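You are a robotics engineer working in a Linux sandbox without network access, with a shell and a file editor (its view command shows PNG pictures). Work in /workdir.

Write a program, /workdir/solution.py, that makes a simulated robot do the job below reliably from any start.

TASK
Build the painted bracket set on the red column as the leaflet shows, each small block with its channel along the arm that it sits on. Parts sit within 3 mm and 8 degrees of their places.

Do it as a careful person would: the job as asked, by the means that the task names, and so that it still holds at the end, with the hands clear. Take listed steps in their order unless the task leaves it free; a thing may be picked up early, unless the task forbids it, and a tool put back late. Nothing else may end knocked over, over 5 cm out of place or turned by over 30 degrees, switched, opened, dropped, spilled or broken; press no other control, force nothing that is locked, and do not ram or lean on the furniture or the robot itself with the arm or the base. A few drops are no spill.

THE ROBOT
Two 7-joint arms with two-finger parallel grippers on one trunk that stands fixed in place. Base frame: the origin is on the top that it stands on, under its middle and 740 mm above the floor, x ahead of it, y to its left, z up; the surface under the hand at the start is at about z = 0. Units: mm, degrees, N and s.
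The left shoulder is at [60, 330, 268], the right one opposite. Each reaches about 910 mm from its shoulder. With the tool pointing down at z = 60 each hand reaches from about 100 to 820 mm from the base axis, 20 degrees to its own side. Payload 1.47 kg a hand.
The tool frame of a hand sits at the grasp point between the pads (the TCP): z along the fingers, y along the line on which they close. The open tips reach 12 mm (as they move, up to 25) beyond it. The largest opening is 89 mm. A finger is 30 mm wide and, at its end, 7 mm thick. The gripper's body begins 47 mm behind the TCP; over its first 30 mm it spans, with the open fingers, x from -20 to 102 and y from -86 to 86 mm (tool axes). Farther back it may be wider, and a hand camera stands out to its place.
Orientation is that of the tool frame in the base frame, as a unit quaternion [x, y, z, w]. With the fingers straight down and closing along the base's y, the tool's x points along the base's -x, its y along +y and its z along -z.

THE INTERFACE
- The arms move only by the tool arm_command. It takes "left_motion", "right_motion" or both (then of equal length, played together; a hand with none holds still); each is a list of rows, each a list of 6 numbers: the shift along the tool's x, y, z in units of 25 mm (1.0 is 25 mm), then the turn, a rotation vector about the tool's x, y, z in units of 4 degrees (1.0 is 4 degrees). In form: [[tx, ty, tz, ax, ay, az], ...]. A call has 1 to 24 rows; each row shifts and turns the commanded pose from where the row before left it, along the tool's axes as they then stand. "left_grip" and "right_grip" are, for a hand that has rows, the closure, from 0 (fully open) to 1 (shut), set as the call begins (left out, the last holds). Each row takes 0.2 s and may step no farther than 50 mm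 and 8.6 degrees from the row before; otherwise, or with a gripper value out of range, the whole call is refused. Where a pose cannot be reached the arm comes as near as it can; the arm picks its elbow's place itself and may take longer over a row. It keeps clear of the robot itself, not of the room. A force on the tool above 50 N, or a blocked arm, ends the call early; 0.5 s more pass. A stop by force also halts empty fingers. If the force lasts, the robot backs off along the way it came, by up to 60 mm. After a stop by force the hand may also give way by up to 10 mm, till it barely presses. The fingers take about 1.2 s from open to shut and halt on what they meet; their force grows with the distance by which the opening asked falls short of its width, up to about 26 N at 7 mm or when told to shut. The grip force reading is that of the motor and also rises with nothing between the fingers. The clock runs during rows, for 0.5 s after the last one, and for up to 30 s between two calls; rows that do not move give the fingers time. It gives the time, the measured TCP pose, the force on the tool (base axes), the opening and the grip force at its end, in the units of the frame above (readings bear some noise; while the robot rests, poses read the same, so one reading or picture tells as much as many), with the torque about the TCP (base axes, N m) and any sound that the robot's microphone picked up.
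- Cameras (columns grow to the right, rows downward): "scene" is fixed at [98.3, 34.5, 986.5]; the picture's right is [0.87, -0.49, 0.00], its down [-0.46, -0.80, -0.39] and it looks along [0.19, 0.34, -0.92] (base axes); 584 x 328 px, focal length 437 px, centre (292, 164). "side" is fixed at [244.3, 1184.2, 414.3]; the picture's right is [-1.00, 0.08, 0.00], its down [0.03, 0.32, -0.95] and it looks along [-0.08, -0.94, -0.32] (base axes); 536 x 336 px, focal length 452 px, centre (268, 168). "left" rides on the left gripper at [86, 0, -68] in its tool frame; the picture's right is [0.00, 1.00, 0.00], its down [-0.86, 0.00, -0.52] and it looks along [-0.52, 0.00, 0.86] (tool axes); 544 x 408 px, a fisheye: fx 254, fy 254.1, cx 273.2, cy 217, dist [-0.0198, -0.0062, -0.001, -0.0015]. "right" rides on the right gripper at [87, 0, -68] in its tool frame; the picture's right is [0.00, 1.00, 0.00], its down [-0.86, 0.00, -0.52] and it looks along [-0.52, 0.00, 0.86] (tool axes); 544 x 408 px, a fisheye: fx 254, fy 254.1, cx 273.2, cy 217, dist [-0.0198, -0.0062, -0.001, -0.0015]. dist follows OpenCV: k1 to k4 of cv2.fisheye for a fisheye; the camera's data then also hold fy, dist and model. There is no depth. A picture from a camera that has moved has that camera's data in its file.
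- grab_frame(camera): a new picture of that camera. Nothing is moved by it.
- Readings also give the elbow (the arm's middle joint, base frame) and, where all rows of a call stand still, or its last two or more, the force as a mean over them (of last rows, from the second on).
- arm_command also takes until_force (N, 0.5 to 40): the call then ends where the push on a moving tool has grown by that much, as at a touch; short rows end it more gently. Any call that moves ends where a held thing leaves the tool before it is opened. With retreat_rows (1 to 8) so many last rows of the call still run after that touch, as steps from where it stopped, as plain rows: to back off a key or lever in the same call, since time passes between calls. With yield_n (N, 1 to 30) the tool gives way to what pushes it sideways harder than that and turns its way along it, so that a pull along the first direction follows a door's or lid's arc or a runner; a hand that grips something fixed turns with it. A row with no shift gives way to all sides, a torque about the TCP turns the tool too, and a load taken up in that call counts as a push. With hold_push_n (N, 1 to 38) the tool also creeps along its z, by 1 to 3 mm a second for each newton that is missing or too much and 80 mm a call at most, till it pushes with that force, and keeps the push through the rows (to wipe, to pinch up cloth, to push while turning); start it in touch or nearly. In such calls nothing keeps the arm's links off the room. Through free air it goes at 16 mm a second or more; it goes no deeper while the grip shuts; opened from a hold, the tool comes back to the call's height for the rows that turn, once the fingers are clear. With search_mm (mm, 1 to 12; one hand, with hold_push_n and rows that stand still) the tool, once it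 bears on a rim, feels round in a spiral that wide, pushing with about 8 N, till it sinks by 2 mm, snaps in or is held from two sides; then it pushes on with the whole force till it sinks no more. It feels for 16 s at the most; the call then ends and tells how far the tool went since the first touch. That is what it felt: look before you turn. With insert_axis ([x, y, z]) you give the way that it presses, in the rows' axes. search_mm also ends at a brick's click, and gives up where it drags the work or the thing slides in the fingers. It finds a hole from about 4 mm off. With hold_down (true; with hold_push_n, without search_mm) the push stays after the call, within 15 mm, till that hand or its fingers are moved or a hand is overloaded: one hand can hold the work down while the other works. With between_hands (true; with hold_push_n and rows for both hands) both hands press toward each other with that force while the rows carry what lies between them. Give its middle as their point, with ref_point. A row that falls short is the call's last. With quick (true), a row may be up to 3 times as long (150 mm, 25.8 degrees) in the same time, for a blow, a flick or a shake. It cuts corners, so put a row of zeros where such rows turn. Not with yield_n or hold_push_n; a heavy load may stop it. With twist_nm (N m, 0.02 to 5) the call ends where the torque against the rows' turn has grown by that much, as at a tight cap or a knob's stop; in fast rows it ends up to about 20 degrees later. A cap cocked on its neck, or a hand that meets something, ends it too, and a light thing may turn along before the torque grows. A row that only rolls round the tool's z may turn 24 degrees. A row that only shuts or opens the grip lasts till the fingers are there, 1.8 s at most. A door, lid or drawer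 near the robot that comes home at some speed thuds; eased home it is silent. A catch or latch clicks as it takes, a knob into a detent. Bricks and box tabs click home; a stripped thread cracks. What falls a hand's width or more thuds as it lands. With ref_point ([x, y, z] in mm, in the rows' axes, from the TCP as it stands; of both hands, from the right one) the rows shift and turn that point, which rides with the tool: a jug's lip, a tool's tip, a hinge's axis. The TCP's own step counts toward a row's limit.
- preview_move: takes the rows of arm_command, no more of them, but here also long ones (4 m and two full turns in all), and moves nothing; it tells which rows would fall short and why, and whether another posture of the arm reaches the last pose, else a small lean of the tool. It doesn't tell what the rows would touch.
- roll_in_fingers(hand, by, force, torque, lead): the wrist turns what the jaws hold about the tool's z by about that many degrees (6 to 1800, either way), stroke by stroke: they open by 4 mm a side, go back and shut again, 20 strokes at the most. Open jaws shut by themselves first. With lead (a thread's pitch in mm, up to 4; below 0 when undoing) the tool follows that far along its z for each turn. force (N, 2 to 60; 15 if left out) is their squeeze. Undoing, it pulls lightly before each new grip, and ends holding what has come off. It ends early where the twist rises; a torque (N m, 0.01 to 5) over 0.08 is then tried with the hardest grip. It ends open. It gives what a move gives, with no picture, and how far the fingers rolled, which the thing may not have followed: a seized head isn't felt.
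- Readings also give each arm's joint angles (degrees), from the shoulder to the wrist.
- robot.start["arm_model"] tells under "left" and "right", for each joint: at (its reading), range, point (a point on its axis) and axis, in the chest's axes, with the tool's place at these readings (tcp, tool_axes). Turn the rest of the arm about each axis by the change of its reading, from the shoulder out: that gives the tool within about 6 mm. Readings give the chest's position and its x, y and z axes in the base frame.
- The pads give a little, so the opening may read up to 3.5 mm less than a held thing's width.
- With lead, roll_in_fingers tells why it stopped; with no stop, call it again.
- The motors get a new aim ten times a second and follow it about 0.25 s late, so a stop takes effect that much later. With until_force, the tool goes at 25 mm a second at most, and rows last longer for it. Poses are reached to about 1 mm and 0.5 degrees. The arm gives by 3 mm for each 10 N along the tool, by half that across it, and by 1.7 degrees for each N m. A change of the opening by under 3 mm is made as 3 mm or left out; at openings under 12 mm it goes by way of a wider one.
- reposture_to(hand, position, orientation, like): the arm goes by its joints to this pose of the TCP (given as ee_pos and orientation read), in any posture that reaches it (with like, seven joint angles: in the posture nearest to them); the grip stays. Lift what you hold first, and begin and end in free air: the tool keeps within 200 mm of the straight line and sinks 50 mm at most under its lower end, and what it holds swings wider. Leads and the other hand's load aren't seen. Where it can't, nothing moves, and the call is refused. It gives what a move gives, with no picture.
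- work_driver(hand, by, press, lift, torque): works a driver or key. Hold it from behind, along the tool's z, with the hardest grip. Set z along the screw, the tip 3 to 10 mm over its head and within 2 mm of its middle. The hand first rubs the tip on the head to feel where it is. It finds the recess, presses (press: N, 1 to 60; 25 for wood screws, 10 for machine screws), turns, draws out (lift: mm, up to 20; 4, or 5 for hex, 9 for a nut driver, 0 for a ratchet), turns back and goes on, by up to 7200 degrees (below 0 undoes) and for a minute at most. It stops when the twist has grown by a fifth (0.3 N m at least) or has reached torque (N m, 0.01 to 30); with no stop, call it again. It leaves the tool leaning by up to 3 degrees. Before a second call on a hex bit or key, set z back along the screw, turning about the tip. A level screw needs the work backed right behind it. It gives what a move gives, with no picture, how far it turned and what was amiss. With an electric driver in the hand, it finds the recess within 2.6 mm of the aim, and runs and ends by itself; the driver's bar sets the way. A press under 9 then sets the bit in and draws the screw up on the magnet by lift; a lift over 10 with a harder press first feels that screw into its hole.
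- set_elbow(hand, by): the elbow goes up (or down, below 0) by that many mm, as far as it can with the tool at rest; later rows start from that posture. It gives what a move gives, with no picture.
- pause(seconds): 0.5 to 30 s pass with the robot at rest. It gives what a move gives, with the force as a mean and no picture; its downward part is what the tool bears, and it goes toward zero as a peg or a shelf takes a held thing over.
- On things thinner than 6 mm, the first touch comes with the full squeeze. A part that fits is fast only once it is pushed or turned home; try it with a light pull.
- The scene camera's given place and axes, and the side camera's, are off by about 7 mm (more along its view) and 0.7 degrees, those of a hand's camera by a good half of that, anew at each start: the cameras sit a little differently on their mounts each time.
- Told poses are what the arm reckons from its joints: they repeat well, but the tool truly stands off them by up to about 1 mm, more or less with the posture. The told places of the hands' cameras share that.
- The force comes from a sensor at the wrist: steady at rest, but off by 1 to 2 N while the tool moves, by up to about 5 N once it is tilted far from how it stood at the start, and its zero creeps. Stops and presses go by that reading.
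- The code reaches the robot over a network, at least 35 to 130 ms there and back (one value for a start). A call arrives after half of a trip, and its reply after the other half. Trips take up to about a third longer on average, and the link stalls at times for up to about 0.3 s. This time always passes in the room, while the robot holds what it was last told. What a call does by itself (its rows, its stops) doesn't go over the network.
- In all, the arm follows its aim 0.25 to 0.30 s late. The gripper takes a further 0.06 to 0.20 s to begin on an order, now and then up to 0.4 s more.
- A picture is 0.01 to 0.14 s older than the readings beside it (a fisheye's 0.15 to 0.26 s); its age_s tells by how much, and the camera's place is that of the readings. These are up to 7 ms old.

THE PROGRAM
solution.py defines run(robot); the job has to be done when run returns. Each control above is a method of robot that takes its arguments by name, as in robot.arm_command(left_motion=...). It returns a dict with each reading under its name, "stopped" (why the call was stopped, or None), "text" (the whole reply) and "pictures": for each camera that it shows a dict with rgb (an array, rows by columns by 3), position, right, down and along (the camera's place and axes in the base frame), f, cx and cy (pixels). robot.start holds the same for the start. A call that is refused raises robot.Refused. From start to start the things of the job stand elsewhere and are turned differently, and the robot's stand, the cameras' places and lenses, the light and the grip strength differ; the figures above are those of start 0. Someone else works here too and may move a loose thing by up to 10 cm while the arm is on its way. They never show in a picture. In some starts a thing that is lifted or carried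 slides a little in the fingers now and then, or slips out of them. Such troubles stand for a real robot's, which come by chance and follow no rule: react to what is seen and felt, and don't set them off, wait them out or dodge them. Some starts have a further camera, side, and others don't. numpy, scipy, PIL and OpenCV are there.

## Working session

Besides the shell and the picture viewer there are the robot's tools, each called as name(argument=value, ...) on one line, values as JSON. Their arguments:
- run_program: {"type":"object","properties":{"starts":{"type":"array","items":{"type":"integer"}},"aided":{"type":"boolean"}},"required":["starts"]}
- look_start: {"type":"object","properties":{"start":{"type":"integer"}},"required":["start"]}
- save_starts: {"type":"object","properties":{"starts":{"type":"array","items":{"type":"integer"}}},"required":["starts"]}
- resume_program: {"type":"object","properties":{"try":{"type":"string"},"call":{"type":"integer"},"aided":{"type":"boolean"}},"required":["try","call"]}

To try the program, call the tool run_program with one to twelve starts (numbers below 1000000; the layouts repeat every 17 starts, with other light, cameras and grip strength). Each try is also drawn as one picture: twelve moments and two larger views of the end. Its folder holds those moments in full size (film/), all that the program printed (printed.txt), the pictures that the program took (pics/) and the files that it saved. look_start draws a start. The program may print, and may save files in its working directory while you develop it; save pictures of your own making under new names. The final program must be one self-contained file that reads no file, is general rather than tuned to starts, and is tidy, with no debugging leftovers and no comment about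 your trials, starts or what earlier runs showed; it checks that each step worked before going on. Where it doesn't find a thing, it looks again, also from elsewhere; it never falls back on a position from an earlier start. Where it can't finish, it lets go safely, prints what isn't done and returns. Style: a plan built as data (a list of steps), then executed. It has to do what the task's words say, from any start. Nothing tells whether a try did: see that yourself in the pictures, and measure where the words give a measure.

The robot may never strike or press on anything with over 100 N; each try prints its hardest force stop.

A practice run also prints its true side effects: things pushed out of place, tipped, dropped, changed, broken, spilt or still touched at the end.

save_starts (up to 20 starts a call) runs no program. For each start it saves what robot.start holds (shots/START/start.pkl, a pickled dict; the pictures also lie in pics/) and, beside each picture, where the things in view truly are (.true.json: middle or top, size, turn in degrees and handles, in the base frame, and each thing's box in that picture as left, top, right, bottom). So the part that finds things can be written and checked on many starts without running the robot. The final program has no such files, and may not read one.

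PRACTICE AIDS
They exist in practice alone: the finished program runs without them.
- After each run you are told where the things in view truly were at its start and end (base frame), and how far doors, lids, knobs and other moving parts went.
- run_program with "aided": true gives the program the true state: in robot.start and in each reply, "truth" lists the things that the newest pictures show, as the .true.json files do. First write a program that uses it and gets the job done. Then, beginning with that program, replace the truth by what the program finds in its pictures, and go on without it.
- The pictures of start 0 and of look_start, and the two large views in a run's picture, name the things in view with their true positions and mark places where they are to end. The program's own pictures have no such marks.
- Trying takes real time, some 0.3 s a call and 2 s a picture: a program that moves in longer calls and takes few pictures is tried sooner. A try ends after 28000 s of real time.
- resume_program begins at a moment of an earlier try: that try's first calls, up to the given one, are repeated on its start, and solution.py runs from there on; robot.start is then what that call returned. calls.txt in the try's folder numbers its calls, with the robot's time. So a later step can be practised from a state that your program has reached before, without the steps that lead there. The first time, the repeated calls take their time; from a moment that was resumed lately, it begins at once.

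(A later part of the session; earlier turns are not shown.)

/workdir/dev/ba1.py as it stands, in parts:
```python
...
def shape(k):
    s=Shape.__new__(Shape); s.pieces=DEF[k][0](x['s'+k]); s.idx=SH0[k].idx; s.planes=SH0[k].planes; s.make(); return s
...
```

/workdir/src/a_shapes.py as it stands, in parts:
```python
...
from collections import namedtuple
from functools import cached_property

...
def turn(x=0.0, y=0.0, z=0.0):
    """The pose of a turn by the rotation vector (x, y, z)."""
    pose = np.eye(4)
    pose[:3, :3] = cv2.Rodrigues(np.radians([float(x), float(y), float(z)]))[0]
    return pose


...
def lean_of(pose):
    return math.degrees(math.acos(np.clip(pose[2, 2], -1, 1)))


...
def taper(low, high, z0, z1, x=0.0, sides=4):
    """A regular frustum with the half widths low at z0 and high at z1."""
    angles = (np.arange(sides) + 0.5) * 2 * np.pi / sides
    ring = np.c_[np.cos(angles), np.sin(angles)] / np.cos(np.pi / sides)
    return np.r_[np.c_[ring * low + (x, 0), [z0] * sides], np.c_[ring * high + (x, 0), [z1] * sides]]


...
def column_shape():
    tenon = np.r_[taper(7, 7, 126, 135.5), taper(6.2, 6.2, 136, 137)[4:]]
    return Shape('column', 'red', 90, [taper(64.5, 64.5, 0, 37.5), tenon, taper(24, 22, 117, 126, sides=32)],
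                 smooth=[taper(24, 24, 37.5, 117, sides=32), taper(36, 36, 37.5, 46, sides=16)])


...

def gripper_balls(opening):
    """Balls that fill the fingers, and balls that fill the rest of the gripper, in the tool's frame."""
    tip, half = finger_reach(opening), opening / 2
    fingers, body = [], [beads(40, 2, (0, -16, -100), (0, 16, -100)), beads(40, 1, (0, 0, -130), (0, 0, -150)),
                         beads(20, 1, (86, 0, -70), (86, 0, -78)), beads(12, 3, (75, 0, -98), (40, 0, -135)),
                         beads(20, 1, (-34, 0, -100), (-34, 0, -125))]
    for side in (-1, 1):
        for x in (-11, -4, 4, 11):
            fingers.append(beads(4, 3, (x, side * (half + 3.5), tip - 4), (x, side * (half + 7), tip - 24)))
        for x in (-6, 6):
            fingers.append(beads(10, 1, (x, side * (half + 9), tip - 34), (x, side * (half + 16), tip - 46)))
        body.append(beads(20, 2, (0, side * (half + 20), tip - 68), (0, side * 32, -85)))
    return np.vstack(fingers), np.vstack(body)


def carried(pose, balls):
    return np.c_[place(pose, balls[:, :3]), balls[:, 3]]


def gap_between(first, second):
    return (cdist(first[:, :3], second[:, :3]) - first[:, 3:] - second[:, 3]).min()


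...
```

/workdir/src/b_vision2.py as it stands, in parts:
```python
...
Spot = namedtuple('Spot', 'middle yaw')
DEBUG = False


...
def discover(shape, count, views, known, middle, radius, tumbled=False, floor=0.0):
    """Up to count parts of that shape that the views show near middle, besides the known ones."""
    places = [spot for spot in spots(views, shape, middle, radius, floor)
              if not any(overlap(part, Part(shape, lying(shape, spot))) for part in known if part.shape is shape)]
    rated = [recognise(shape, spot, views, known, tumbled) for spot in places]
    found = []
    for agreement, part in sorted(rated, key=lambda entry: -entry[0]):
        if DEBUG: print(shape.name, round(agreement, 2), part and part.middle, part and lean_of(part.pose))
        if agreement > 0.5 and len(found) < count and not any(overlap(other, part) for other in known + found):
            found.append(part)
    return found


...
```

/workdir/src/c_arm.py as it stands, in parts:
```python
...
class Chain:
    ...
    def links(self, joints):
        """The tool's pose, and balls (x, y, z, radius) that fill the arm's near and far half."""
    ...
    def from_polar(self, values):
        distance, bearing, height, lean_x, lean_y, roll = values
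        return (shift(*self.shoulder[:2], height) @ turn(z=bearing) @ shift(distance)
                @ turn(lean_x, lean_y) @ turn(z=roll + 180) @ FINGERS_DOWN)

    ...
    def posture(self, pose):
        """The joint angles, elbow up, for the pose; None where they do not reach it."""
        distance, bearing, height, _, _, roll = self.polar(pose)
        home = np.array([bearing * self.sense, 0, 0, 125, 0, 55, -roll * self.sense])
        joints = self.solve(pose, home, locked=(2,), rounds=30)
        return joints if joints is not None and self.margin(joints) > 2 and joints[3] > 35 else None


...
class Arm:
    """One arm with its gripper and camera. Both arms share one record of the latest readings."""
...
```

```bash
cd /workdir && cat dev/exp2.py dev/exp4.py /tmp/sv.py
```

```text
def run2(robot):
    rd=dict(robot.start); LA=Arm(robot,'left',rd); RA=Arm(robot,'right',rd); A=RA
    P=truthparts(rd['truth']); col=P[0]; built=[col]
    print([(i,p.shape.name) for i,p in enumerate(P)])
    def repo(b):
        q=A.chain.posture(b); t0=rd['clock']
        r=robot.reposture_to(hand=A.name,position=b[:3,3].tolist(),orientation=Rotation.from_matrix(b[:3,:3]).as_quat().tolist(),like=q.tolist())
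        rd.update(r); A.aim=b
        print('  repo',round(rd['clock']-t0,1),difference(A.pose,b),A.joints-q,r['stopped'],[l for l in r['text'].split('\n') if ':' not in l or 'posture' in l])
    def travel(goal,h=280):
        a=A.aim.copy(); a[2,3]=max(h,a[2,3]); b=goal.copy(); b[2,3]=max(h,b[2,3])
        A.go(line(A.aim,a)); repo(b); A.go(line(b,goal)); print('  arrived',difference(A.pose,goal))
    def best(poses): return min(poses,key=lambda T:abs(abs(A.chain.polar(T)[5])-70)+1000*(norm(place(T,(86,0,0))[:2]-(60,330))<190 and abs(A.chain.polar(T)[5])<160)+2000*(abs(A.chain.polar(T)[5])>165))
    def wrench(): return np.r_[A.force,rd[A.name+'_moment']]
    def probes(t,depth,offs,dip=3):
        for o in offs:
            g=t@shift(o[0],o[1])@turn(z=o[2]); A.settle(raised(g,depth+2),.2); A.play([A.aim]*3); w0=wrench(); e0=difference(inverse(t)@A.pose,np.eye(4))
            A.play(line(A.aim,raised(A.aim,-2-dip),2)+[raised(A.aim,-2-dip)]*3); e=difference(inverse(t)@A.pose,np.eye(4)); w=wrench()-w0; R=t[:3,:3].T
            print('  probe',o,'from',e0[[0,1,2,5]],'to',e[[0,1,2,5]],'F',R@w[:3],'M',R@w[3:])
            A.play([raised(A.aim,2+dip)])
    def do(part,seat,sup,depth,gx,gz,w,offs=(),rim=None):
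        print('=====',part.shape.name,len(CALLS))
        per=part.shape.period
        G=shift(gx,0,gz)@FINGERS_DOWN
        g=best([part.pose@turn(z=a)@G for a in range(0,360,per)])
        travel(raised(g@shift(-60),40)); A.grip(w+24); v1=A.look(); A.move(raised(g,35)); v2=A.look()
        T0=part.pose.copy(); q=fit([([part],(3,3,.5,.01,.01,3))],[v1,v2],P); print('pre',q,difference(part.pose,T0))
        g=min([part.pose@turn(z=a)@G for a in range(0,360,per)],key=lambda T:norm(difference(T,g)))
        A.move(g,10); A.grip(0); print('grip',A.opening,A.force)
        part.pose=inverse(A.pose)@part.pose; part.pose[1,3]=0; part.holder=A; H0=part.pose.copy()
        A.move(raised(A.aim,40),10); v=A.look(); q=fit([([part],(3,.5,.3,.5,1,.5))],[v],P); print('held',q,difference(part.pose,H0),part.pose[:3,3],A.force)
        def goal(near=None):
            c=[sup.pose@seat@turn(z=a)@inverse(part.pose) for a in range(0,360,per)]
            return best(c) if near is None else min(c,key=lambda T:norm(difference(T,near)))
        t=goal()
        travel(raised(t@shift(-60),depth+25)); v1=A.look(); A.move(raised(t,depth+35)); v2=A.look()
        T0=sup.pose.copy(); H0=part.pose.copy()
        q=fit([(built,(3,3,1.5,.01,.01,2)),([part],(3,.5,.3,.5,1,.5))],[v1,v2],P); print('tgt',q,difference(sup.pose,T0),difference(part.pose,H0))
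        T0=sup.pose.copy(); q=fit([([sup],(.5,.5,.3,.2,.2,1))],[v1,v2],P,reaches=(2,1.5,1.5)); print('sup',q,difference(sup.pose,T0),sup.pose[:3,3])
        t=goal(t)
        A.move(raised(t,depth+4),10)
        NOTES.append((len(CALLS),part.shape.name,t,A.aim,A.mount,[(p.shape.name,p.pose.copy(),bool(p.holder)) for p in P]))
        probes(t,rim or depth,offs)
        for k in range(8):
            o=[(0,0),(0,0),(0,.5),(0,-.5),(.5,0),(-.5,0),(.5,.5),(-.5,-.5)][k]
            A.settle(raised(t@shift(*o),(rim or depth)+2)); print('above',difference(A.pose,t),A.force)
            r=A.play(line(A.aim,raised(A.aim,-(A.aim[2,3]-t[2,3])-1.5),2),until_force=6); e=difference(A.pose,t); print('down',e,wrench(),r and r[:60], [l for l in rd['text'].split('\n') if 'sound' in l or 'click' in l or 'hear' in l])
            if e[2]<2: break
        for dz in ((-1,-1.5,-1.5,4,2,2,-4) if part.shape is not BLOCK else ()):
            A.play([raised(A.aim,dz)]*3); print('  push',dz,difference(A.pose,t),wrench(),rd['stopped'],[l for l in rd['text'].split('\n') if 'sound' in l or 'click' in l or 'hear' in l])
        part.pose=A.pose@part.pose; part.holder=None; built.append(part)
        A.grip(w+12); A.move(raised(A.aim,35),10); v1=A.look(); A.move(A.aim@shift(-60)); v2=A.look()
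        q=fit([([part],(1,1,1,1,1,1)),([sup],(.5,.5,.3,.2,.2,1))],[v1,v2],P,reaches=(3,2,1.5,1.5))
        print('after',q,difference(inverse(sup.pose)@part.pose,seat))
        print([ (t['name'][:12],t['centre'],t['yaw'],t['tilt']) for t in rd['truth'] if t['centre'][2]>100 and t['name'] in BYNAME])
    A=LA; travel(A.chain.from_polar([330,90,350,0,0,0]),350); A=RA
    V=[]
    for roll,h,dx in ((-120,330,60),(-40,190,0),(40,260,80),(120,190,30)):
        v=A.chain.polar(col.pose); v[2:]=h,0,0,roll
        travel(A.chain.from_polar(v)@shift(-dx),190); V.append(A.look())
    print(fit([([p],(2,2,.2,.01,.01,2)) for p in P],V,reaches=(12,10,8,5,3,2,1.5,1.5),calibrate=True),A.mount)
    cap,sg,sb=P[1:4]; lg,lb=P[8],P[9]; bl=[P[i] for i in (6,7,10,11,4,12,13,5)]
    Y=lambda *ys:[(0,y,0) for y in ys]; X=lambda *xs:[(x,0,0) for x in xs]
    do(cap,shift(z=126),col,11,0,32,56)
    do(sg,shift(z=21),cap,14,0,41,18,Y(.4,.8,1.2,1.6,2.2,-.4,-.8,-1.2,-1.6,-2.2))
    do(sb,shift(z=21)@turn(z=90),cap,26,0,41,18,rim=14)
    for i,(b,(s,x)) in enumerate(zip(bl,((sg,52),(sg,-52),(sb,52),(sb,-52)))): do(b,shift(x,0,26),s,7,0,28,30,Y(1,1.6,2.4,-1,-1.6,-2.4) if i in (0,2) else ())
run=spied(run2)

def run2(robot):
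    rd=dict(robot.start); LA=Arm(robot,'left',rd); RA=Arm(robot,'right',rd)
    col=[t for t in rd['truth'] if t['name']=='column plinth'][0]['centre']
    def repo(A,b):
        q=A.chain.posture(b)
        for k in range(3):
            try:
                r=robot.reposture_to(hand=A.name,position=b[:3,3].tolist(),orientation=Rotation.from_matrix(b[:3,:3]).as_quat().tolist(),like=q.tolist()); break
            except robot.Refused as e:
                print('refused',A.name,A.joints,q)
                if k: return
                m=A.chain.from_polar((A.chain.polar(A.pose)+A.chain.polar(b))/2); repo(A,m)
        rd.update(r); A.aim=b
    for A,O,s in ((RA,LA,-1),(LA,RA,1)):
        repo(O,O.chain.from_polar([430,-s*90,350,0,0,0]))
        for r,b,roll in ((400,-50,100),(420,-15,-100),(400,25,100),(380,65,-100))[::-s]:
            repo(A,A.chain.from_polar([r,s*b,340,0,0,s*roll])); A.look()
        p=A.chain.polar(shift(*col)); 
        repo(A,A.chain.from_polar([np.clip(p[0]-100,300,420),np.clip(p[1],-50,50),340,0,0,0]))
        for roll in (-20,150):
            repo(A,A.chain.from_polar([np.clip(p[0]-100,300,420),np.clip(p[1],-50,50),210,0,0,roll])); A.look()
        A.move(raised(A.aim,130))
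    repo(LA,LA.chain.from_polar([430,90,350,0,0,0]))
    robot.grab_frame(camera='scene')
run=spied(run2)
exec(open('/workdir/dev/t.py').read())
import time,sys
KIT=[(CAP,1),(LONG_GREEN,1),(LONG_BLUE,1),(SHORT_GREEN,1),(SHORT_BLUE,1),(BLOCK,8)]
ims=[]; k=int(sys.argv[1])
for run in SURV[k::2]:
    V,C,N,T=loadviews(run); P=truthparts(T); t0=time.time(); V=[V[i] for i in (0,1,2,3,6,7,8,9,4,5,10,11)]
    rough=[Part(sh,lying(sh,s)) for sh,n in KIT for s in spots(V,sh,(300,200),650)]
    calibrate(rough,V,(10,8,6,4,3,2)); m0=[V[0].arm.mount.copy(),V[4].arm.mount.copy()]; t1=time.time()
    F=discover(COLUMN,1,V,[],(300,150),750)
    for sh,n in KIT: F+=discover(sh,n,V,F,F[0].pose[:2,3],520)
    t2=time.time(); q=calibrate(F,V,(3,2,1.5,1.5))
    E=[]
    for f in F:
        p=min([p for p in P if p.shape is f.shape],key=lambda p:norm(p.pose[:2,3]-f.pose[:2,3])); E.append((norm(p.pose[:2,3]-f.pose[:2,3]),abs(wrap(yaw_of(p.pose)-yaw_of(f.pose),f.shape.period))))
    t3=time.time()
    R=Room(); R.carve(V,F,np.r_[POST[:6],beads(63,6,(60,330,0),(60,330,268)),beads(63,6,(60,-330,0),(60,-330,268))])
    print(run,len(rough),len(F),'minq',np.sort(q)[:3],'err',np.max(E,0),'mounts',V[0].arm.mount,V[4].arm.mount,'d',np.abs(m0[0]-V[0].arm.mount).max().round(1),np.abs(m0[1]-V[4].arm.mount).max().round(1),np.diff([t0,t1,t2,t3,time.time()]).round())
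    H=((R.depth<0)*R.points[...,2]).max(2); im=cv2.resize(cv2.applyColorMap((H/300*255).astype(np.uint8),cv2.COLORMAP_VIRIDIS)[::-1,::-1,::-1],None,fx=3,fy=3,interpolation=cv2.INTER_NEAREST).copy()
    for f in F:
        u=(R.HIGH[:2]-place(f.pose,f.shape.corners)[:,:2])[:,::-1]*.3+1; cv2.polylines(im,[cv2.convexHull(u.astype(np.int32))],True,(255,80,80))
    ims.append(im)
mont(ims,3,f'/workdir/v/m{k}.png')
```

View /workdir/start0/pics/000_scene.png

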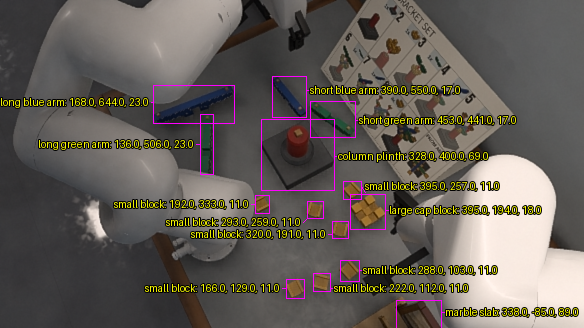

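```bash
cd /workdir && python3 - <<'E'
import re
s=open('src/a_shapes.py').read()
s=s.replace("np.r_[taper(7, 7, 126, 135.5), taper(6.2, 6.2, 136, 137)[4:]]","np.r_[taper(7, 7, 126, 136), taper(5.9, 5.9, 137, 138)[4:]]")
s=s.replace("taper(64.5, 64.5, 0, 37.5)","taper(64.8, 64.8, 2.5, 36.3)").replace("taper(24, 24, 37.5, 117","taper(24, 24, 36.3, 117").replace("taper(36, 36, 37.5, 46","taper(36, 36, 36.3, 46")
open('src/a_shapes.py','w').write(s)
E
export OMP_NUM_THREADS=1; (python3 /tmp/sv.py 0 > /tmp/o0 2>&1 & python3 /tmp/sv.py 1 > /tmp/o1 2>&1; wait); cat /tmp/o0 /tmp/o1; ls runs; cat runs/013_start17/printed.txt | head -30; python3 - <<'E'
import json
T=json.load(open('/workdir/shots/0/pics/000_scene.true.json'))
print(type(T))
for t in (T if isinstance(T,list) else T['things']): print(t)
E
```

```text
013_start17 17 14 minq [0.84 0.87 0.88] err [1.06 0.44] mounts [ -0.12   5.09 -10.27  -0.09  -0.26  -0.37] [-1.35 -2.01  6.53 -0.15  0.36  0.08] d 3.0 0.4 [8. 9. 2. 1.]
013_start19 14 14 minq [0.89 0.9  0.91] err [1.18 0.65] mounts [ 1.34 -1.5  -2.35  0.03 -0.34 -0.52] [ 3.81 -1.62  0.91 -0.23 -0.22  0.2 ] d 0.4 0.1 [ 8. 12.  2.  1.]
013_start21 14 14 minq [0.86 0.89 0.9 ] err [1.23 0.53] mounts [-0.36  2.73 -5.7  -0.32 -0.54  0.2 ] [ 0.38  0.47 -1.79  0.11 -0.15  0.  ] d 0.7 0.1 [ 8. 11.  2.  1.]
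013_start24 21 14 minq [0.84 0.88 0.88] err [1.59 1.01] mounts [-2.48 -0.46  2.79  0.16 -0.44  0.17] [-0.67 -0.66  1.27  0.01 -0.09 -0.21] d 3.0 0.5 [ 8. 10.  2.  1.]
013_start28 14 14 minq [0.81 0.82 0.83] err [4.31 0.88] mounts [ 3.57 -1.22 -5.14 -0.22 -0.67 -0.19] [ -0.83   0.27 -10.2    0.05  -0.29   0.01] d 0.6 0.6 [ 8. 10.  2.  1.]
013_start32 14 14 minq [0.84 0.88 0.9 ] err [1.45 0.82] mounts [ 0.84  3.77 -2.68  0.05  0.    0.22] [-2.32  1.1   1.67 -0.1  -0.43  0.32] d 1.0 0.5 [ 7. 10.  2.  1.]
013_start18 13 14 minq [0.73 0.84 0.88] err [10.88  0.61] mounts [-3.04  1.63  1.4  -0.18  0.02 -0.16] [-1.78  1.18  3.48  0.07  0.15 -0.15] d 0.1 0.4 [ 7. 10.  2.  1.]
013_start20 13 14 minq [0.87 0.88 0.89] err [7.09 0.54] mounts [-1.87  2.19 -3.93 -0.26 -0.25  0.12] [-1.16 -0.88  4.51  0.04  0.05  0.05] d 0.2 0.2 [7. 9. 2. 1.]
013_start22 15 14 minq [0.83 0.88 0.9 ] err [1.76 0.54] mounts [-2.88 -0.19 -3.2   0.1  -0.09  0.39] [ 1.49  2.1   4.1  -0.42  0.21 -0.3 ] d 0.3 0.4 [8. 9. 2. 1.]
013_start26 14 14 minq [0.83 0.86 0.87] err [9.23 0.5 ] mounts [1.29 5.72 0.94 0.22 0.43 0.18] [  3.47 -10.25  -2.23   0.42  -0.18   0.09] d 0.3 1.0 [ 8. 12.  2.  1.]
013_start31 14 14 minq [0.88 0.89 0.9 ] err [1.63 0.58] mounts [-1.17  3.16 -6.05  0.27 -0.15 -0.02] [ 3.91  4.52 -5.58 -0.16  0.17 -0.19] d 0.6 0.1 [ 7. 10.  2.  1.]
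013_start33 14 14 minq [0.86 0.89 0.9 ] err [1.14 0.47] mounts [ 2.71 -1.28  5.37 -0.3  -0.09 -0.52] [ 2.88  1.    2.82  0.03 -0.32  0.14] d 0.2 0.4 [ 8. 12.  2.  1.]
002_start3
003_start3
004_start3
005_start3
006_start3
007_start3
008_start3
009_start3
010_start3
011_start3
012_start3
013_start17
013_start18
013_start19
013_start20
013_start21
013_start22
013_start24
013_start26
013_start28
013_start31
013_start32
013_start33
<class 'dict'>
{'name': 'column plinth', 'centre': [328.0, 400.0, 69.0], 'size': [130.0, 130.0, 137.0], 'yaw': -90.0, 'tilt': 0, 'foot_top_z': [0.0, 137.0], 'box': [261, 119, 334, 190]}
{'name': 'large cap block', 'centre': [395.0, 194.0, 18.0], 'size': [56.0, 56.0, 35.0], 'yaw': -87.0, 'tilt': 0, 'foot_top_z': [0.0, 35.0], 'box': [350, 194, 385, 229]}
{'name': 'short green arm', 'centre': [453.0, 441.0, 17.0], 'size': [128.0, 18.0, 33.0], 'yaw': -69.0, 'tilt': 0, 'foot_top_z': [0.0, 33.0], 'box': [310, 101, 355, 137]}
{'name': 'short blue arm', 'centre': [390.0, 550.0, 17.0], 'size': [128.0, 18.0, 33.0], 'yaw': 95.0, 'tilt': 0, 'foot_top_z': [0.0, 33.0], 'box': [272, 76, 306, 117]}
{'name': 'small block', 'centre': [395.0, 257.0, 11.0], 'size': [30.0, 30.0, 21.0], 'yaw': -81.0, 'tilt': 0, 'foot_top_z': [0.0, 21.0], 'box': [343, 181, 361, 199]}
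{'name': 'small block', 'centre': [166.0, 129.0, 11.0], 'size': [30.0, 30.0, 21.0], 'yaw': -93.0, 'tilt': 0, 'foot_top_z': [0.0, 21.0], 'box': [286, 279, 304, 298]}
{'name': 'small block', 'centre': [293.0, 259.0, 11.0], 'size': [30.0, 30.0, 21.0], 'yaw': 43.0, 'tilt': 0, 'foot_top_z': [0.0, 21.0], 'box': [307, 201, 323, 218]}
{'name': 'small block', 'centre': [222.0, 112.0, 11.0], 'size': [30.0, 30.0, 21.0], 'yaw': -45.0, 'tilt': 0, 'foot_top_z': [0.0, 21.0], 'box': [313, 273, 330, 291]}
{'name': 'long green arm', 'centre': [136.0, 506.0, 23.0], 'size': [208.0, 18.0, 45.0], 'yaw': 61.0, 'tilt': 0, 'foot_top_z': [0.0, 45.0], 'box': [200, 114, 213, 174]}
{'name': 'long blue arm', 'centre': [168.0, 644.0, 23.0], 'size': [208.0, 18.0, 45.0], 'yaw': 175.0, 'tilt': 0, 'foot_top_z': [0.0, 45.0], 'box': [153, 85, 234, 123]}
{'name': 'small block', 'centre': [192.0, 333.0, 11.0], 'size': [30.0, 30.0, 21.0], 'yaw': 178.0, 'tilt': 0, 'foot_top_z': [0.0, 21.0], 'box': [255, 195, 269, 213]}
{'name': 'small block', 'centre': [320.0, 191.0, 11.0], 'size': [30.0, 30.0, 21.0], 'yaw': 45.0, 'tilt': 0, 'foot_top_z': [0.0, 21.0], 'box': [332, 221, 348, 238]}
{'name': 'small block', 'centre': [288.0, 103.0, 11.0], 'size': [30.0, 30.0, 21.0], 'yaw': 100.0, 'tilt': 0, 'foot_top_z': [0.0, 21.0], 'box': [340, 260, 359, 281]}
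{'name': 'small block', 'centre': [469.0, 161.0, 11.0], 'size': [30.0, 30.0, 21.0], 'yaw': 6.0, 'tilt': 0, 'foot_top_z': [0.0, 21.0]}
{'name': 'marble slab', 'centre': [338.0, -85.0, 89.0], 'size': [147.0, 14.0, 165.0], 'yaw': -90.0, 'tilt': 0, 'foot_top_z': [6.0, 171.0], 'box': [396, 300, 441, 328]}
{'name': 'carved bracket', 'centre': [244.0, -25.0, 46.0], 'size': [36.0, 8.0, 77.0], 'yaw': -180.0, 'tilt': 0, 'foot_top_z': [7.0, 84.0]}
```

View /workdir/v/m0.png

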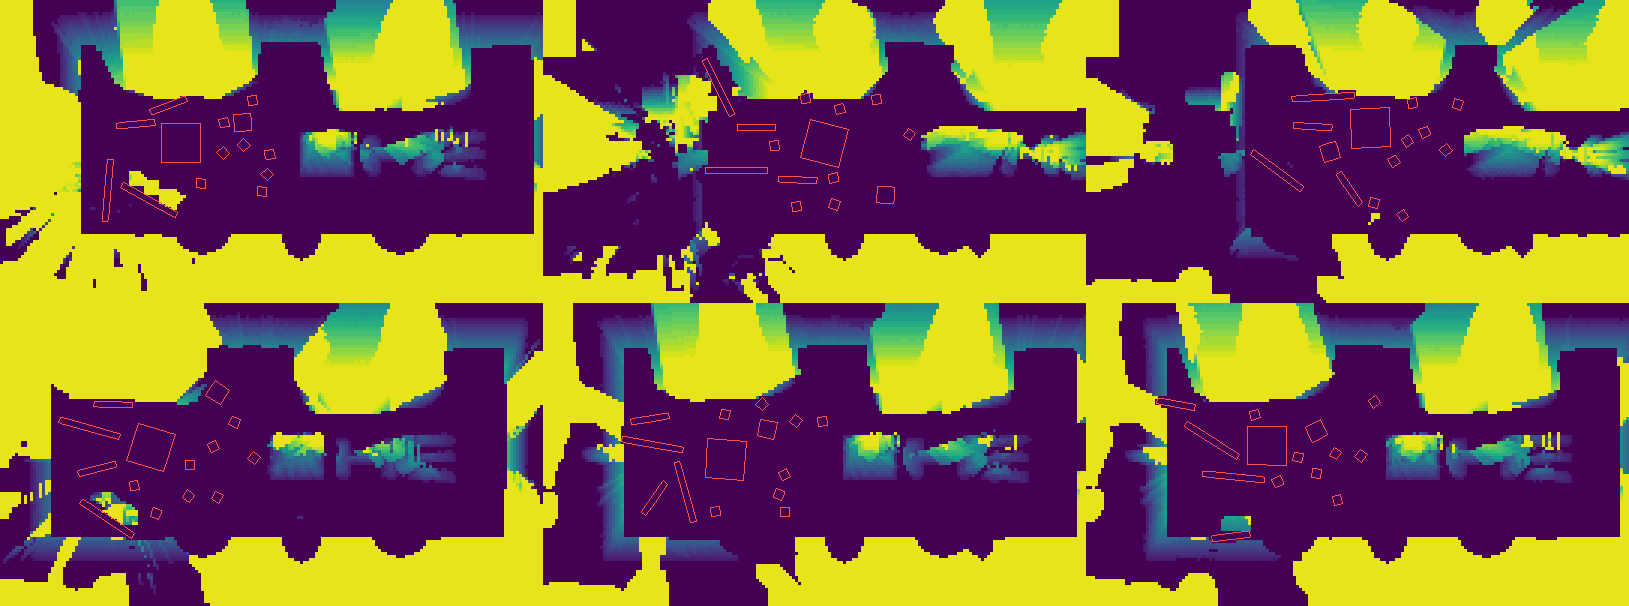

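```bash
cd /workdir && cat dev/lay.py; ls v | head -50; python3 - <<'E'
import json
print(json.load(open('/workdir/shots/0/pics/000_scene.true.json')).keys())
d=json.load(open('/workdir/shots/0/pics/000_scene.true.json'))
for k in d:
    if k!='things': print(k,d[k])
import pickle
s=pickle.load(open('/workdir/shots/0/start.pkl','rb'))
print(s.keys()); print(s['text'][:1500]); print(s['arm_model']['left']['range'])
E
```

```text
exec(open('/workdir/dev/t.py').read())
import json
def things(s):
    out={}
    for f in glob.glob(f'shots/{s}/pics/*.true.json'):
        for t in json.load(open(f))['things']: out[(t['name'],tuple(t['centre']))]=t
    return list(out.values())
if __name__=='__main__':
  for s in range(17):
    T=things(s); pl=[t for t in T if t['name']=='column plinth'][0]
    d=lambda t:(int(norm(np.array(t['centre'][:2])-(60,330))),int(norm(np.array(t['centre'][:2])-(60,-330))))
    P=[t for t in T if t['name'] in BYNAME and t is not pl]
    ok=lambda r:205<r<700
    pa=[ok(r) for r in d(pl)]
    hard=[(t['name'][:9],t['centre'][:2],d(t)) for t in P if not any(a and ok(r) for a,r in zip(pa,d(t)))]
    print(s,'n',len(P),'plinth',pl['centre'][:2],d(pl),'nearest to plinth',min(int(norm(np.array(t['centre'][:2])-pl['centre'][:2])) for t in P),'post',min(int(norm(t['centre'][:2])) for t in P),hard)
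    print('     ',[(t['name'],t['centre'][:2],t['yaw']) for t in T if t['name'] in('leaflet','marble slab')])
a.png
b.png
e0.png
e1.png
e10.png
e11.png
e12.png
e2.png
e3.png
e4.png
e5.png
e6.png
e7.png
e8.png
e9.png
m0.png
m1.png
scenes0.png
scenes1.png
dict_keys(['time_s', 'things'])
time_s 0.0
dict_keys(['stopped', 'text', 'clock', 'left_ee_pos', 'left_orientation', 'left_force', 'left_moment', 'left_grip_width', 'left_grip_force', 'left_joint angles', 'left_elbow', 'right_ee_pos', 'right_orientation', 'right_force', 'right_moment', 'right_grip_width', 'right_grip_force', 'right_joint angles', 'right_elbow', 'chest position', 'chest axes', 'pictures', 'arm_model'])
clock: 0.0
left_ee_pos: [370.4, 536.9, 313.5]
left_orientation: [-0.001, 1.0, 0.0, 0.0]
left_force: [0.0, 0.0, 0.0]
left_moment: [0.0, 0.0, 0.0]
left_grip_width: 88.8
left_grip_force: 0.1
left_joint angles: [-47.7, -21.2, 11.7, 123.4, 4.3, 77.3, 142.3]
left_elbow: [29.0, 279.9, 560.0]
right_ee_pos: [317.7, 43.5, 370.6]
right_orientation: [0.0, 1.0, -0.001, 0.0]
right_force: [0.0, 0.0, 0.0]
right_moment: [0.0, 0.0, 0.0]
right_grip_width: 88.8
right_grip_force: 0.1
right_joint angles: [50.5, -4.2, 4.7, 98.2, 0.3, 86.1, -124.8]
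right_elbow: [76.2, -304.0, 563.9]
chest position: [-0.0, -0.1, 268.0]
chest axes: [[1.0, 0.0004, 0.0], [-0.0004, 1.0, 0.0], [0.0, 0.0, 1.0]]
[[-175.0, 175.0], [-116.0, 118.0], [-175.0, 175.0], [-3.0, 181.0], [-175.0, 175.0], [-95.0, 178.0], [-175.0, 175.0]]
```

```bash
cd /workdir && OMP_NUM_THREADS=1 python3 dev/lay.py; cat runs/010_start3/printed.txt | cut -c1-220 | head -70
```

```text
0 n 13 plinth [328.0, 400.0] (276, 777) nearest to plinth 131 post 210 [('long gree', [136.0, 506.0], (191, 839)), ('small blo', [192.0, 333.0], (132, 676))]
      [('marble slab', [338.0, -85.0], -90.0)]
1 n 13 plinth [324.0, 486.0] (306, 857) nearest to plinth 117 post 214 [('short gre', [209.0, 447.0], (189, 791)), ('small blo', [123.0, 464.0], (148, 796)), ('small blo', [119.0, 178.0], (163, 511)), ('small blo', [143.0, 252.0], (113, 587))]
      [('marble slab', [338.0, 15.0], -90.0), ('leaflet', [625.0, 519.0], -90.0)]
2 n 13 plinth [324.0, 66.0] (373, 475) nearest to plinth 118 post 125 [('long gree', [235.0, 357.0], (177, 708))]
      [('leaflet', [607.0, 104.0], -91.0)]
3 n 13 plinth [408.0, -78.0] (536, 429) nearest to plinth 146 post 107 []
      [('leaflet', [612.0, 1.0], -90.0), ('marble slab', [338.0, -485.0], -90.0)]
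4 n 13 plinth [377.0, 55.0] (419, 498) nearest to plinth 130 post 100 [('long gree', [235.0, 366.0], (178, 717))]
      [('leaflet', [613.0, 27.0], -91.0), ('marble slab', [338.0, -385.0], -90.0)]
5 n 13 plinth [364.0, 198.0] (331, 609) nearest to plinth 157 post 135 [('long gree', [178.0, 455.0], (171, 793))]
      [('leaflet', [576.0, 171.0], -95.0), ('marble slab', [338.0, -285.0], -90.0)]
6 n 13 plinth [232.0, 16.0] (358, 386) nearest to plinth 156 post 172 []
      [('leaflet', [620.0, -71.0], -91.0)]
7 n 13 plinth [322.0, 501.0] (312, 871) nearest to plinth 139 post 319 [('small blo', [101.0, 483.0], (158, 814)), ('small blo', [156.0, 279.0], (108, 616)), ('small blo', [159.0, 375.0], (108, 711))]
      [('marble slab', [338.0, 15.0], -90.0), ('leaflet', [567.0, -220.0], -90.0)]
8 n 13 plinth [382.0, 7.0] (456, 466) nearest to plinth 139 post 151 []
      [('leaflet', [602.0, 0.0], -90.0)]
9 n 13 plinth [317.0, -26.0] (439, 398) nearest to plinth 104 post 170 []
      [('leaflet', [606.0, 32.0], -90.0), ('marble slab', [338.0, -485.0], -90.0)]
10 n 13 plinth [277.0, -17.0] (409, 380) nearest to plinth 157 post 101 []
      [('leaflet', [626.0, -23.0], -90.0), ('marble slab', [338.0, -485.0], -90.0)]
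11 n 13 plinth [282.0, 394.0] (231, 757) nearest to plinth 150 post 223 [('small blo', [109.0, 428.0], (109, 759)), ('small blo', [107.0, 196.0], (142, 528)), ('small blo', [166.0, 216.0], (155, 556))]
      [('marble slab', [338.0, -85.0], -90.0)]
12 n 13 plinth [274.0, 9.0] (385, 400) nearest to plinth 137 post 134 []
      [('leaflet', [605.0, 46.0], -91.0), ('marble slab', [338.0, -485.0], -90.0)]
13 n 13 plinth [333.0, 15.0] (416, 439) nearest to plinth 130 post 139 []
      [('leaflet', [602.0, 0.0], -90.0), ('marble slab', [338.0, -485.0], -90.0)]
14 n 13 plinth [375.0, 150.0] (362, 574) nearest to plinth 151 post 154 []
      [('leaflet', [609.0, 206.0], -88.0), ('marble slab', [338.0, -285.0], -90.0)]
15 n 13 plinth [328.0, 400.0] (276, 777) nearest to plinth 110 post 220 [('short blu', [24.0, 519.0], (192, 849)), ('small blo', [207.0, 364.0], (150, 709)), ('small blo', [236.0, 235.0], (200, 591)), ('small blo', [146.0, 165.0], (186, 502))]
      [('marble slab', [338.0, -85.0], -90.0)]
16 n 13 plinth [328.0, 350.0] (268, 730) nearest to plinth 106 post 236 [('small blo', [183.0, 265.0], (139, 607)), ('small blo', [190.0, 392.0], (144, 733))]
      [('leaflet', [582.0, 285.0], -92.0), ('marble slab', [338.0, -135.0], -90.0)]
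[(0, 'column'), (1, 'cap block'), (2, 'short green arm'), (3, 'short blue arm'), (4, 'small block'), (5, 'small block'), (6, 'small block'), (7, 'small block'), (8, 'long green arm'), (9, 'long blue arm'), (10, 'small bl
  repo 3.8 [-0.19 -0.1   0.    0.07 -0.22  0.17] [ 1.4  -0.23 -1.1   0.2  -0.49 -0.07  0.62] None []
  arrived [ 0.01 -0.1   0.    0.18 -0.18  0.02]
  repo 6.0 [ 0.02 -0.68 -0.2  -0.09  0.08  0.05] [ 11.02  -0.01 -10.7   -0.09  -0.6    0.1    0.35] None []
  arrived [ 0.12 -0.58 -0.1  -0.09  0.08  0.21]
  repo 2.6 [ 0.    0.1  -0.1  -0.11  0.12  0.15] [ 1.07  0.15 -1.1  -0.14 -0.2   0.19 -0.1 ] None []
  arrived [ 0.1   0.1   0.1  -0.11  0.12  0.04]
  repo 2.5 [ 0.03 -0.49 -0.3  -0.16  0.02  0.08] [ 0.12  0.12 -0.1  -0.11 -0.2   0.09 -0.05] None []
  arrived [-0.17  0.01 -0.2  -0.09 -0.07 -0.01]
  repo 2.3 [ 0.5   0.43 -0.4  -0.2   0.16  0.04] [ 3.91  0.34 -3.9  -0.35 -0.2   0.22  0.05] None []
  arrived [ 0.4   0.23 -0.3  -0.09  0.14 -0.07]
[0.84 0.9  0.72 0.91 0.9  0.91 0.94 0.92 0.86 0.9  0.86 0.82 0.85 0.91] [-1.37  1.42 -3.34 -0.08 -0.32 -0.18]
===== cap block 24
  repo 1.4 [-0.35  0.11 -0.5   0.08 -0.14  0.2 ] [-0.66 -0.07  0.6   0.11  0.1  -0.13 -0.26] None []
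  arrived [-0.25 -0.09 -0.66  0.03  0.11  0.31]
pre [0.84] [-0.42  0.16  0.69  0.   -0.    0.08]
grip 56.0 [-0.4  0.   0. ]
held [0.74] [-0.27 -0.28 -0.02 -0.04 -0.14  0.04] [-0.16 -0.28 31.84] [-0.3 -0.1 -1.1]
  repo 1.4 [ 0.53 -1.33  0.3   0.17 -0.    0.17] [ 0.06 -0.12 -0.3   0.03  0.12 -0.01 -0.4 ] None []
  arrived [ 0.23  0.27 -0.03  0.26 -0.08  0.  ]
tgt [0.78 0.7 ] [ 0.06  0.17 -0.29  0.   -0.    0.03] [ 0.27  0.32 -0.11  0.08  0.18 -0.03]
sup [0.79] [ 0.09  0.06  0.02  0.08 -0.17  0.01] [409.38 -78.29  -0.42]
  probe (0, 0.8, 0) from [  0.05   0.77 -13.28  -0.15] to [  0.36   0.72 -10.08  -0.15] F [-0.66 -2.17 -4.81] M [ 0.11 -0.02  0.  ]
  probe (0, 1.4, 0) from [ -0.07   1.35 -13.08  -0.15] to [  0.06   1.17 -10.58  -0.15] F [-1.02 -3.36 -6.11] M [ 0.14 -0.05  0.02]
  probe (0, 2, 0) from [ -0.04   2.18 -12.68  -0.15] to [  0.17   2.63 -12.47  -0.15] F [-1.49 -3.05 -8.01] M [ 0.19 -0.06  0.  ]
  probe (0, 2.6, 0) from [  0.25   2.75 -12.57  -0.15] to [  0.46   3.2  -12.27  -0.15] F [-1.51 -3.46 -8.11] M [ 0.13 -0.03 -0.02]
  probe (0, -0.8, 0) from [  0.08  -0.86 -12.09  -0.15] to [-0.03 -0.39 -7.78  0.01] F [-0.36  1.25 -0.4 ] M [-0.01 -0.    0.02]
  probe (0, -1.4, 0) from [ -0.13  -1.32 -12.39  -0.15] to [-0.44 -0.37 -7.89  0.01] F [ 0.27  3.12 -0.89] M [-0.14  0.01 -0.  ]
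  probe (0, -2, 0) from [  0.07  -1.79 -12.09   0.01] to [ 0.23 -0.63 -9.88  0.01] F [ 0.17  1.68 -3.19] M [-0.06  0.02  0.01]
  probe (0, -2.6, 0) from [  0.08  -2.8  -12.29   0.01] to [  0.43  -1.1  -10.09  -0.15] F [ 0.22  2.41 -4.39] M [-0.1  -0.   -0.02]
  probe (1.4, 0, 0) from [  1.33   0.01 -11.98   0.01] to [  0.57   0.66 -10.28   0.01] F [-2.45 -0.9  -5.91] M [ 0.03 -0.03 -0.03]
  probe (2, 0, 0) from [  1.84   0.02 -12.58   0.01] to [  1.24   0.91 -10.48   0.01] F [-3.88 -1.4  -6.31] M [ 0.14 -0.15 -0.05]
  probe (2.6, 0, 0) from [  2.6   -0.23 -12.18   0.01] to [  2.91   0.24 -12.18   0.01] F [-1.44 -3.75 -9.61] M [ 0.18 -0.14  0.03]
  probe (-1.4, 0, 0) from [ -1.56   0.12 -11.49   0.01] to [-0.94  0.55 -9.58 -0.15] F [ 0.75 -1.56 -5.9 ] M [0.04 0.07 0.03]
  probe (-2, 0, 0) from [ -2.03  -0.08 -11.79   0.01] to [-0.7   0.4  -9.68 -0.15] F [ 1.31 -0.83 -5.5 ] M [0.09 0.06 0.03]
  probe (-2.6, 0, 0) from [ -2.67   0.09 -11.79   0.01] to [-0.96  0.65 -9.88 -0.15] F [ 1.9  -0.72 -4.5 ] M [0.07 0.01 0.02]
above [ 0.2   0.07 11.58 -0.06  0.09 -0.01] [-0.5 -0.4 -0.5]
down [ 0.4   0.17 -0.02 -0.06  0.09  0.08] [-0.6  -0.2   0.1   0.01 -0.07  0.  ] stopped in row 8 (right hand): the force on the tool changed []
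  push -1 [ 0.5   0.17 -0.02 -0.06  0.09 -0.01] [-1.6  -0.8   2.2   0.02 -0.09  0.02] None []
  push -1.5 [ 0.5   0.17 -0.02 -0.06  0.09 -0.01] [-2.9  -1.4   4.6   0.05 -0.05 -0.02] None []
  push -1.5 [ 0.5   0.27 -0.02 -0.06  0.09 -0.01] [-5.1  -4.3   9.9   0.1   0.13 -0.07] None []
  push 4 [ 0.5   0.17 -0.02 -0.06  0.09  0.15] [-0.6  -0.2   0.1   0.02 -0.09  0.  ] None []
  push 2 [ 0.4   0.27  1.88 -0.06  0.09 -0.01] [-0.6  -0.4  -0.7   0.04 -0.07  0.  ] None []
  push 2 [ 0.3   0.17  3.88 -0.06  0.09 -0.01] [-0.9  -0.2  -0.7   0.01 -0.12  0.  ] None []
  push -4 [ 0.1   0.27 -0.12 -0.06  0.09  0.15] [-0.7  -0.3  -0.2   0.04 -0.11  0.  ] None []
after [0.78 0.9 ] [  -0.38   -0.61    0.49    0.13   -0.23 -179.95]
[('large cap bl', [408.0, -78.0, 143.0], 12.0, 0)]
===== short green arm 198
  repo 2.6 [ 0.63 -0.35  0.3   0.02 -0.16  0.05] [-6.34 -0.14  6.1   0.05  0.2  -0.01 -0.4 ] None []
Traceback (most recent call last):
  File "solution.py", line 591, in run
    try: fn(Spy(robot))
         ~~^^^^^^^^^^^^
  File "solution.py", line 659, in run2
    do(sg,shift(z=21),cap,14,0,41,18,Y(.4,.8,1.2,1.6,2.2,-.4,-.8,-1.2,-1.6,-2.2))
    ~~^^^^^^^^^^^^^^^^^^^^^^^^^^^^^^^^^^^^^^^^^^^^^^^^^^^^^^^^^^^^^^^^^^^^^^^^^^^
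  File "solution.py", line 620, in do
    travel(raised(g@shift(-60),40)); A.grip(w+24); v1=A.look(); A.move(raised(g,35)); v2=A.look()
    ~~~~~~^^^^^^^^^^^^^^^^^^^^^^^^^
  File "solution.py", line 606, in travel
    A.go(line(A.aim,a)); repo(b); A.go(line(b,goal)); print('  arrived',difference(A.pose,goal))
                                  ~~~~^^^^^^^^^^^^^^
  File "solution.py", line 553, in go
    raise Trouble(f'the {self.name} arm did not arrive: {reason}')
<run_path>.Trouble: the right arm did not arrive: out of reach
```

```bash
cd /workdir && ls runs/010_start3 runs/010_start3/film runs/013_start17/pics | head -60; ls start0/pics
```

```text
runs/010_start3:
calls.txt
film
film.png
log.pkl
pics
printed.txt
solution.py

runs/010_start3/film:
00_0s.png
01_18s.png
02_34s.png
03_57s.png
04_73s.png
05_90s.png
06_108s.png
07_128s.png
08_150s.png
09_187s.png
10_221s.png
11_246s.png

runs/013_start17/pics:
000_left.json
000_left.png
000_right.json
000_right.png
000_scene.json
000_scene.png
000_side.json
000_side.png
005_right.json
005_right.png
009_right.json
009_right.png
013_right.json
013_right.png
017_right.json
017_right.png
022_right.json
022_right.png
026_right.json
026_right.png
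032_left.json
032_left.png
036_left.json
036_left.png
040_left.json
040_left.png
044_left.json
044_left.png
049_left.json
049_left.png
052_left.json
052_left.png
057_scene.json
057_scene.png
000_left.json
000_left.png
000_right.json
000_right.png
000_scene.json
000_scene.png
000_side.json
000_side.png
```

```bash
cd /workdir
python3 - <<'E'
s=open('/workdir/src/a_shapes.py').read()
s=s.replace("from functools import cached_property","from functools import cached_property, lru_cache")
s=s.replace("def gripper_balls(opening):","@lru_cache\ndef gripper_balls(opening):")
open('/workdir/src/a_shapes.py','w').write(s)
s=open('/workdir/src/b_vision2.py').read()
s=s.replace("DEBUG = False\n","").replace("        if DEBUG: print(shape.name, round(agreement, 2), part and part.middle, part and lean_of(part.pose))\n","")
open('/workdir/src/b_vision2.py','w').write(s)
E
cat > /tmp/reach.py <<'E'
exec(open('/workdir/dev/t.py').read())
import time
st=pickle.load(open('/workdir/shots/0/start.pkl','rb'))
A=Arm(None,'left',dict(st)); ch=A.chain
def lee(p,op=54):
    q=ch.posture(p)
    if q is None: return -99
    _,near,far=ch.links(q); f,b=gripper_balls(op); h=carried(p,np.r_[f,b])
    return min(gap_between(h,near)-36, h[:,2].min()+99)
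t0=time.time();n=0
for z in (30,70,120,200,240,280,320):
    for tilt in (0,-15,-25,-35):
        out=[]
        for roll in (0,45,90,135):
            ok=[r for r in range(100,860,10) if lee(ch.from_polar([r,0,z,0,0,roll])@turn(y=tilt))>=0]; n+=76
            out.append((min(ok),max(ok)) if ok else None)
        print(z,tilt,out)
print((time.time()-t0)/n)
E
OMP_NUM_THREADS=1 python3 /tmp/reach.py
```

```text
30 0 [(230, 720), (230, 720), (230, 720), (230, 720)]
30 -15 [(160, 650), (170, 670), (210, 710), (250, 760)]
30 -25 [(110, 600), (130, 630), (190, 710), (240, 780)]
30 -35 [(100, 560), (130, 600), (150, 700), (240, 800)]
70 0 [(220, 710), (220, 710), (220, 710), (220, 710)]
70 -15 [(150, 650), (160, 670), (200, 710), (260, 760)]
70 -25 [(100, 600), (120, 630), (180, 710), (270, 780)]
70 -35 [(100, 560), (130, 600), (150, 700), (270, 800)]
120 0 [(190, 710), (190, 710), (190, 710), (190, 710)]
120 -15 [(110, 640), (120, 660), (170, 710), (240, 750)]
120 -25 [(100, 600), (120, 630), (150, 700), (260, 780)]
120 -35 [(100, 550), (130, 590), (150, 700), (270, 800)]
200 0 [(140, 690), (130, 690), (150, 690), (150, 690)]
200 -15 [(110, 620), (120, 640), (160, 690), (160, 740)]
200 -25 [(100, 580), (120, 610), (160, 690), (180, 770)]
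200 -35 [(100, 540), (130, 580), (160, 690), (200, 790)]
240 0 [(110, 680), (130, 680), (150, 680), (140, 680)]
240 -15 [(100, 610), (120, 630), (160, 680), (160, 730)]
240 -25 [(100, 560), (120, 600), (160, 680), (190, 760)]
240 -35 [(100, 520), (130, 570), (170, 670), (210, 790)]
280 0 [(100, 660), (120, 660), (140, 660), (130, 660)]
280 -15 [(110, 590), (120, 610), (140, 660), (150, 710)]
280 -25 [(110, 550), (130, 580), (160, 660), (180, 750)]
280 -35 [(110, 510), (130, 550), (170, 660), (200, 780)]
320 0 [(100, 640), (110, 640), (120, 640), (110, 640)]
320 -15 [(100, 570), (120, 590), (130, 640), (140, 700)]
320 -25 [(100, 530), (120, 560), (150, 640), (160, 730)]
320 -35 [(100, 490), (120, 530), (160, 650), (180, 760)]
0.0025713197830924414
```

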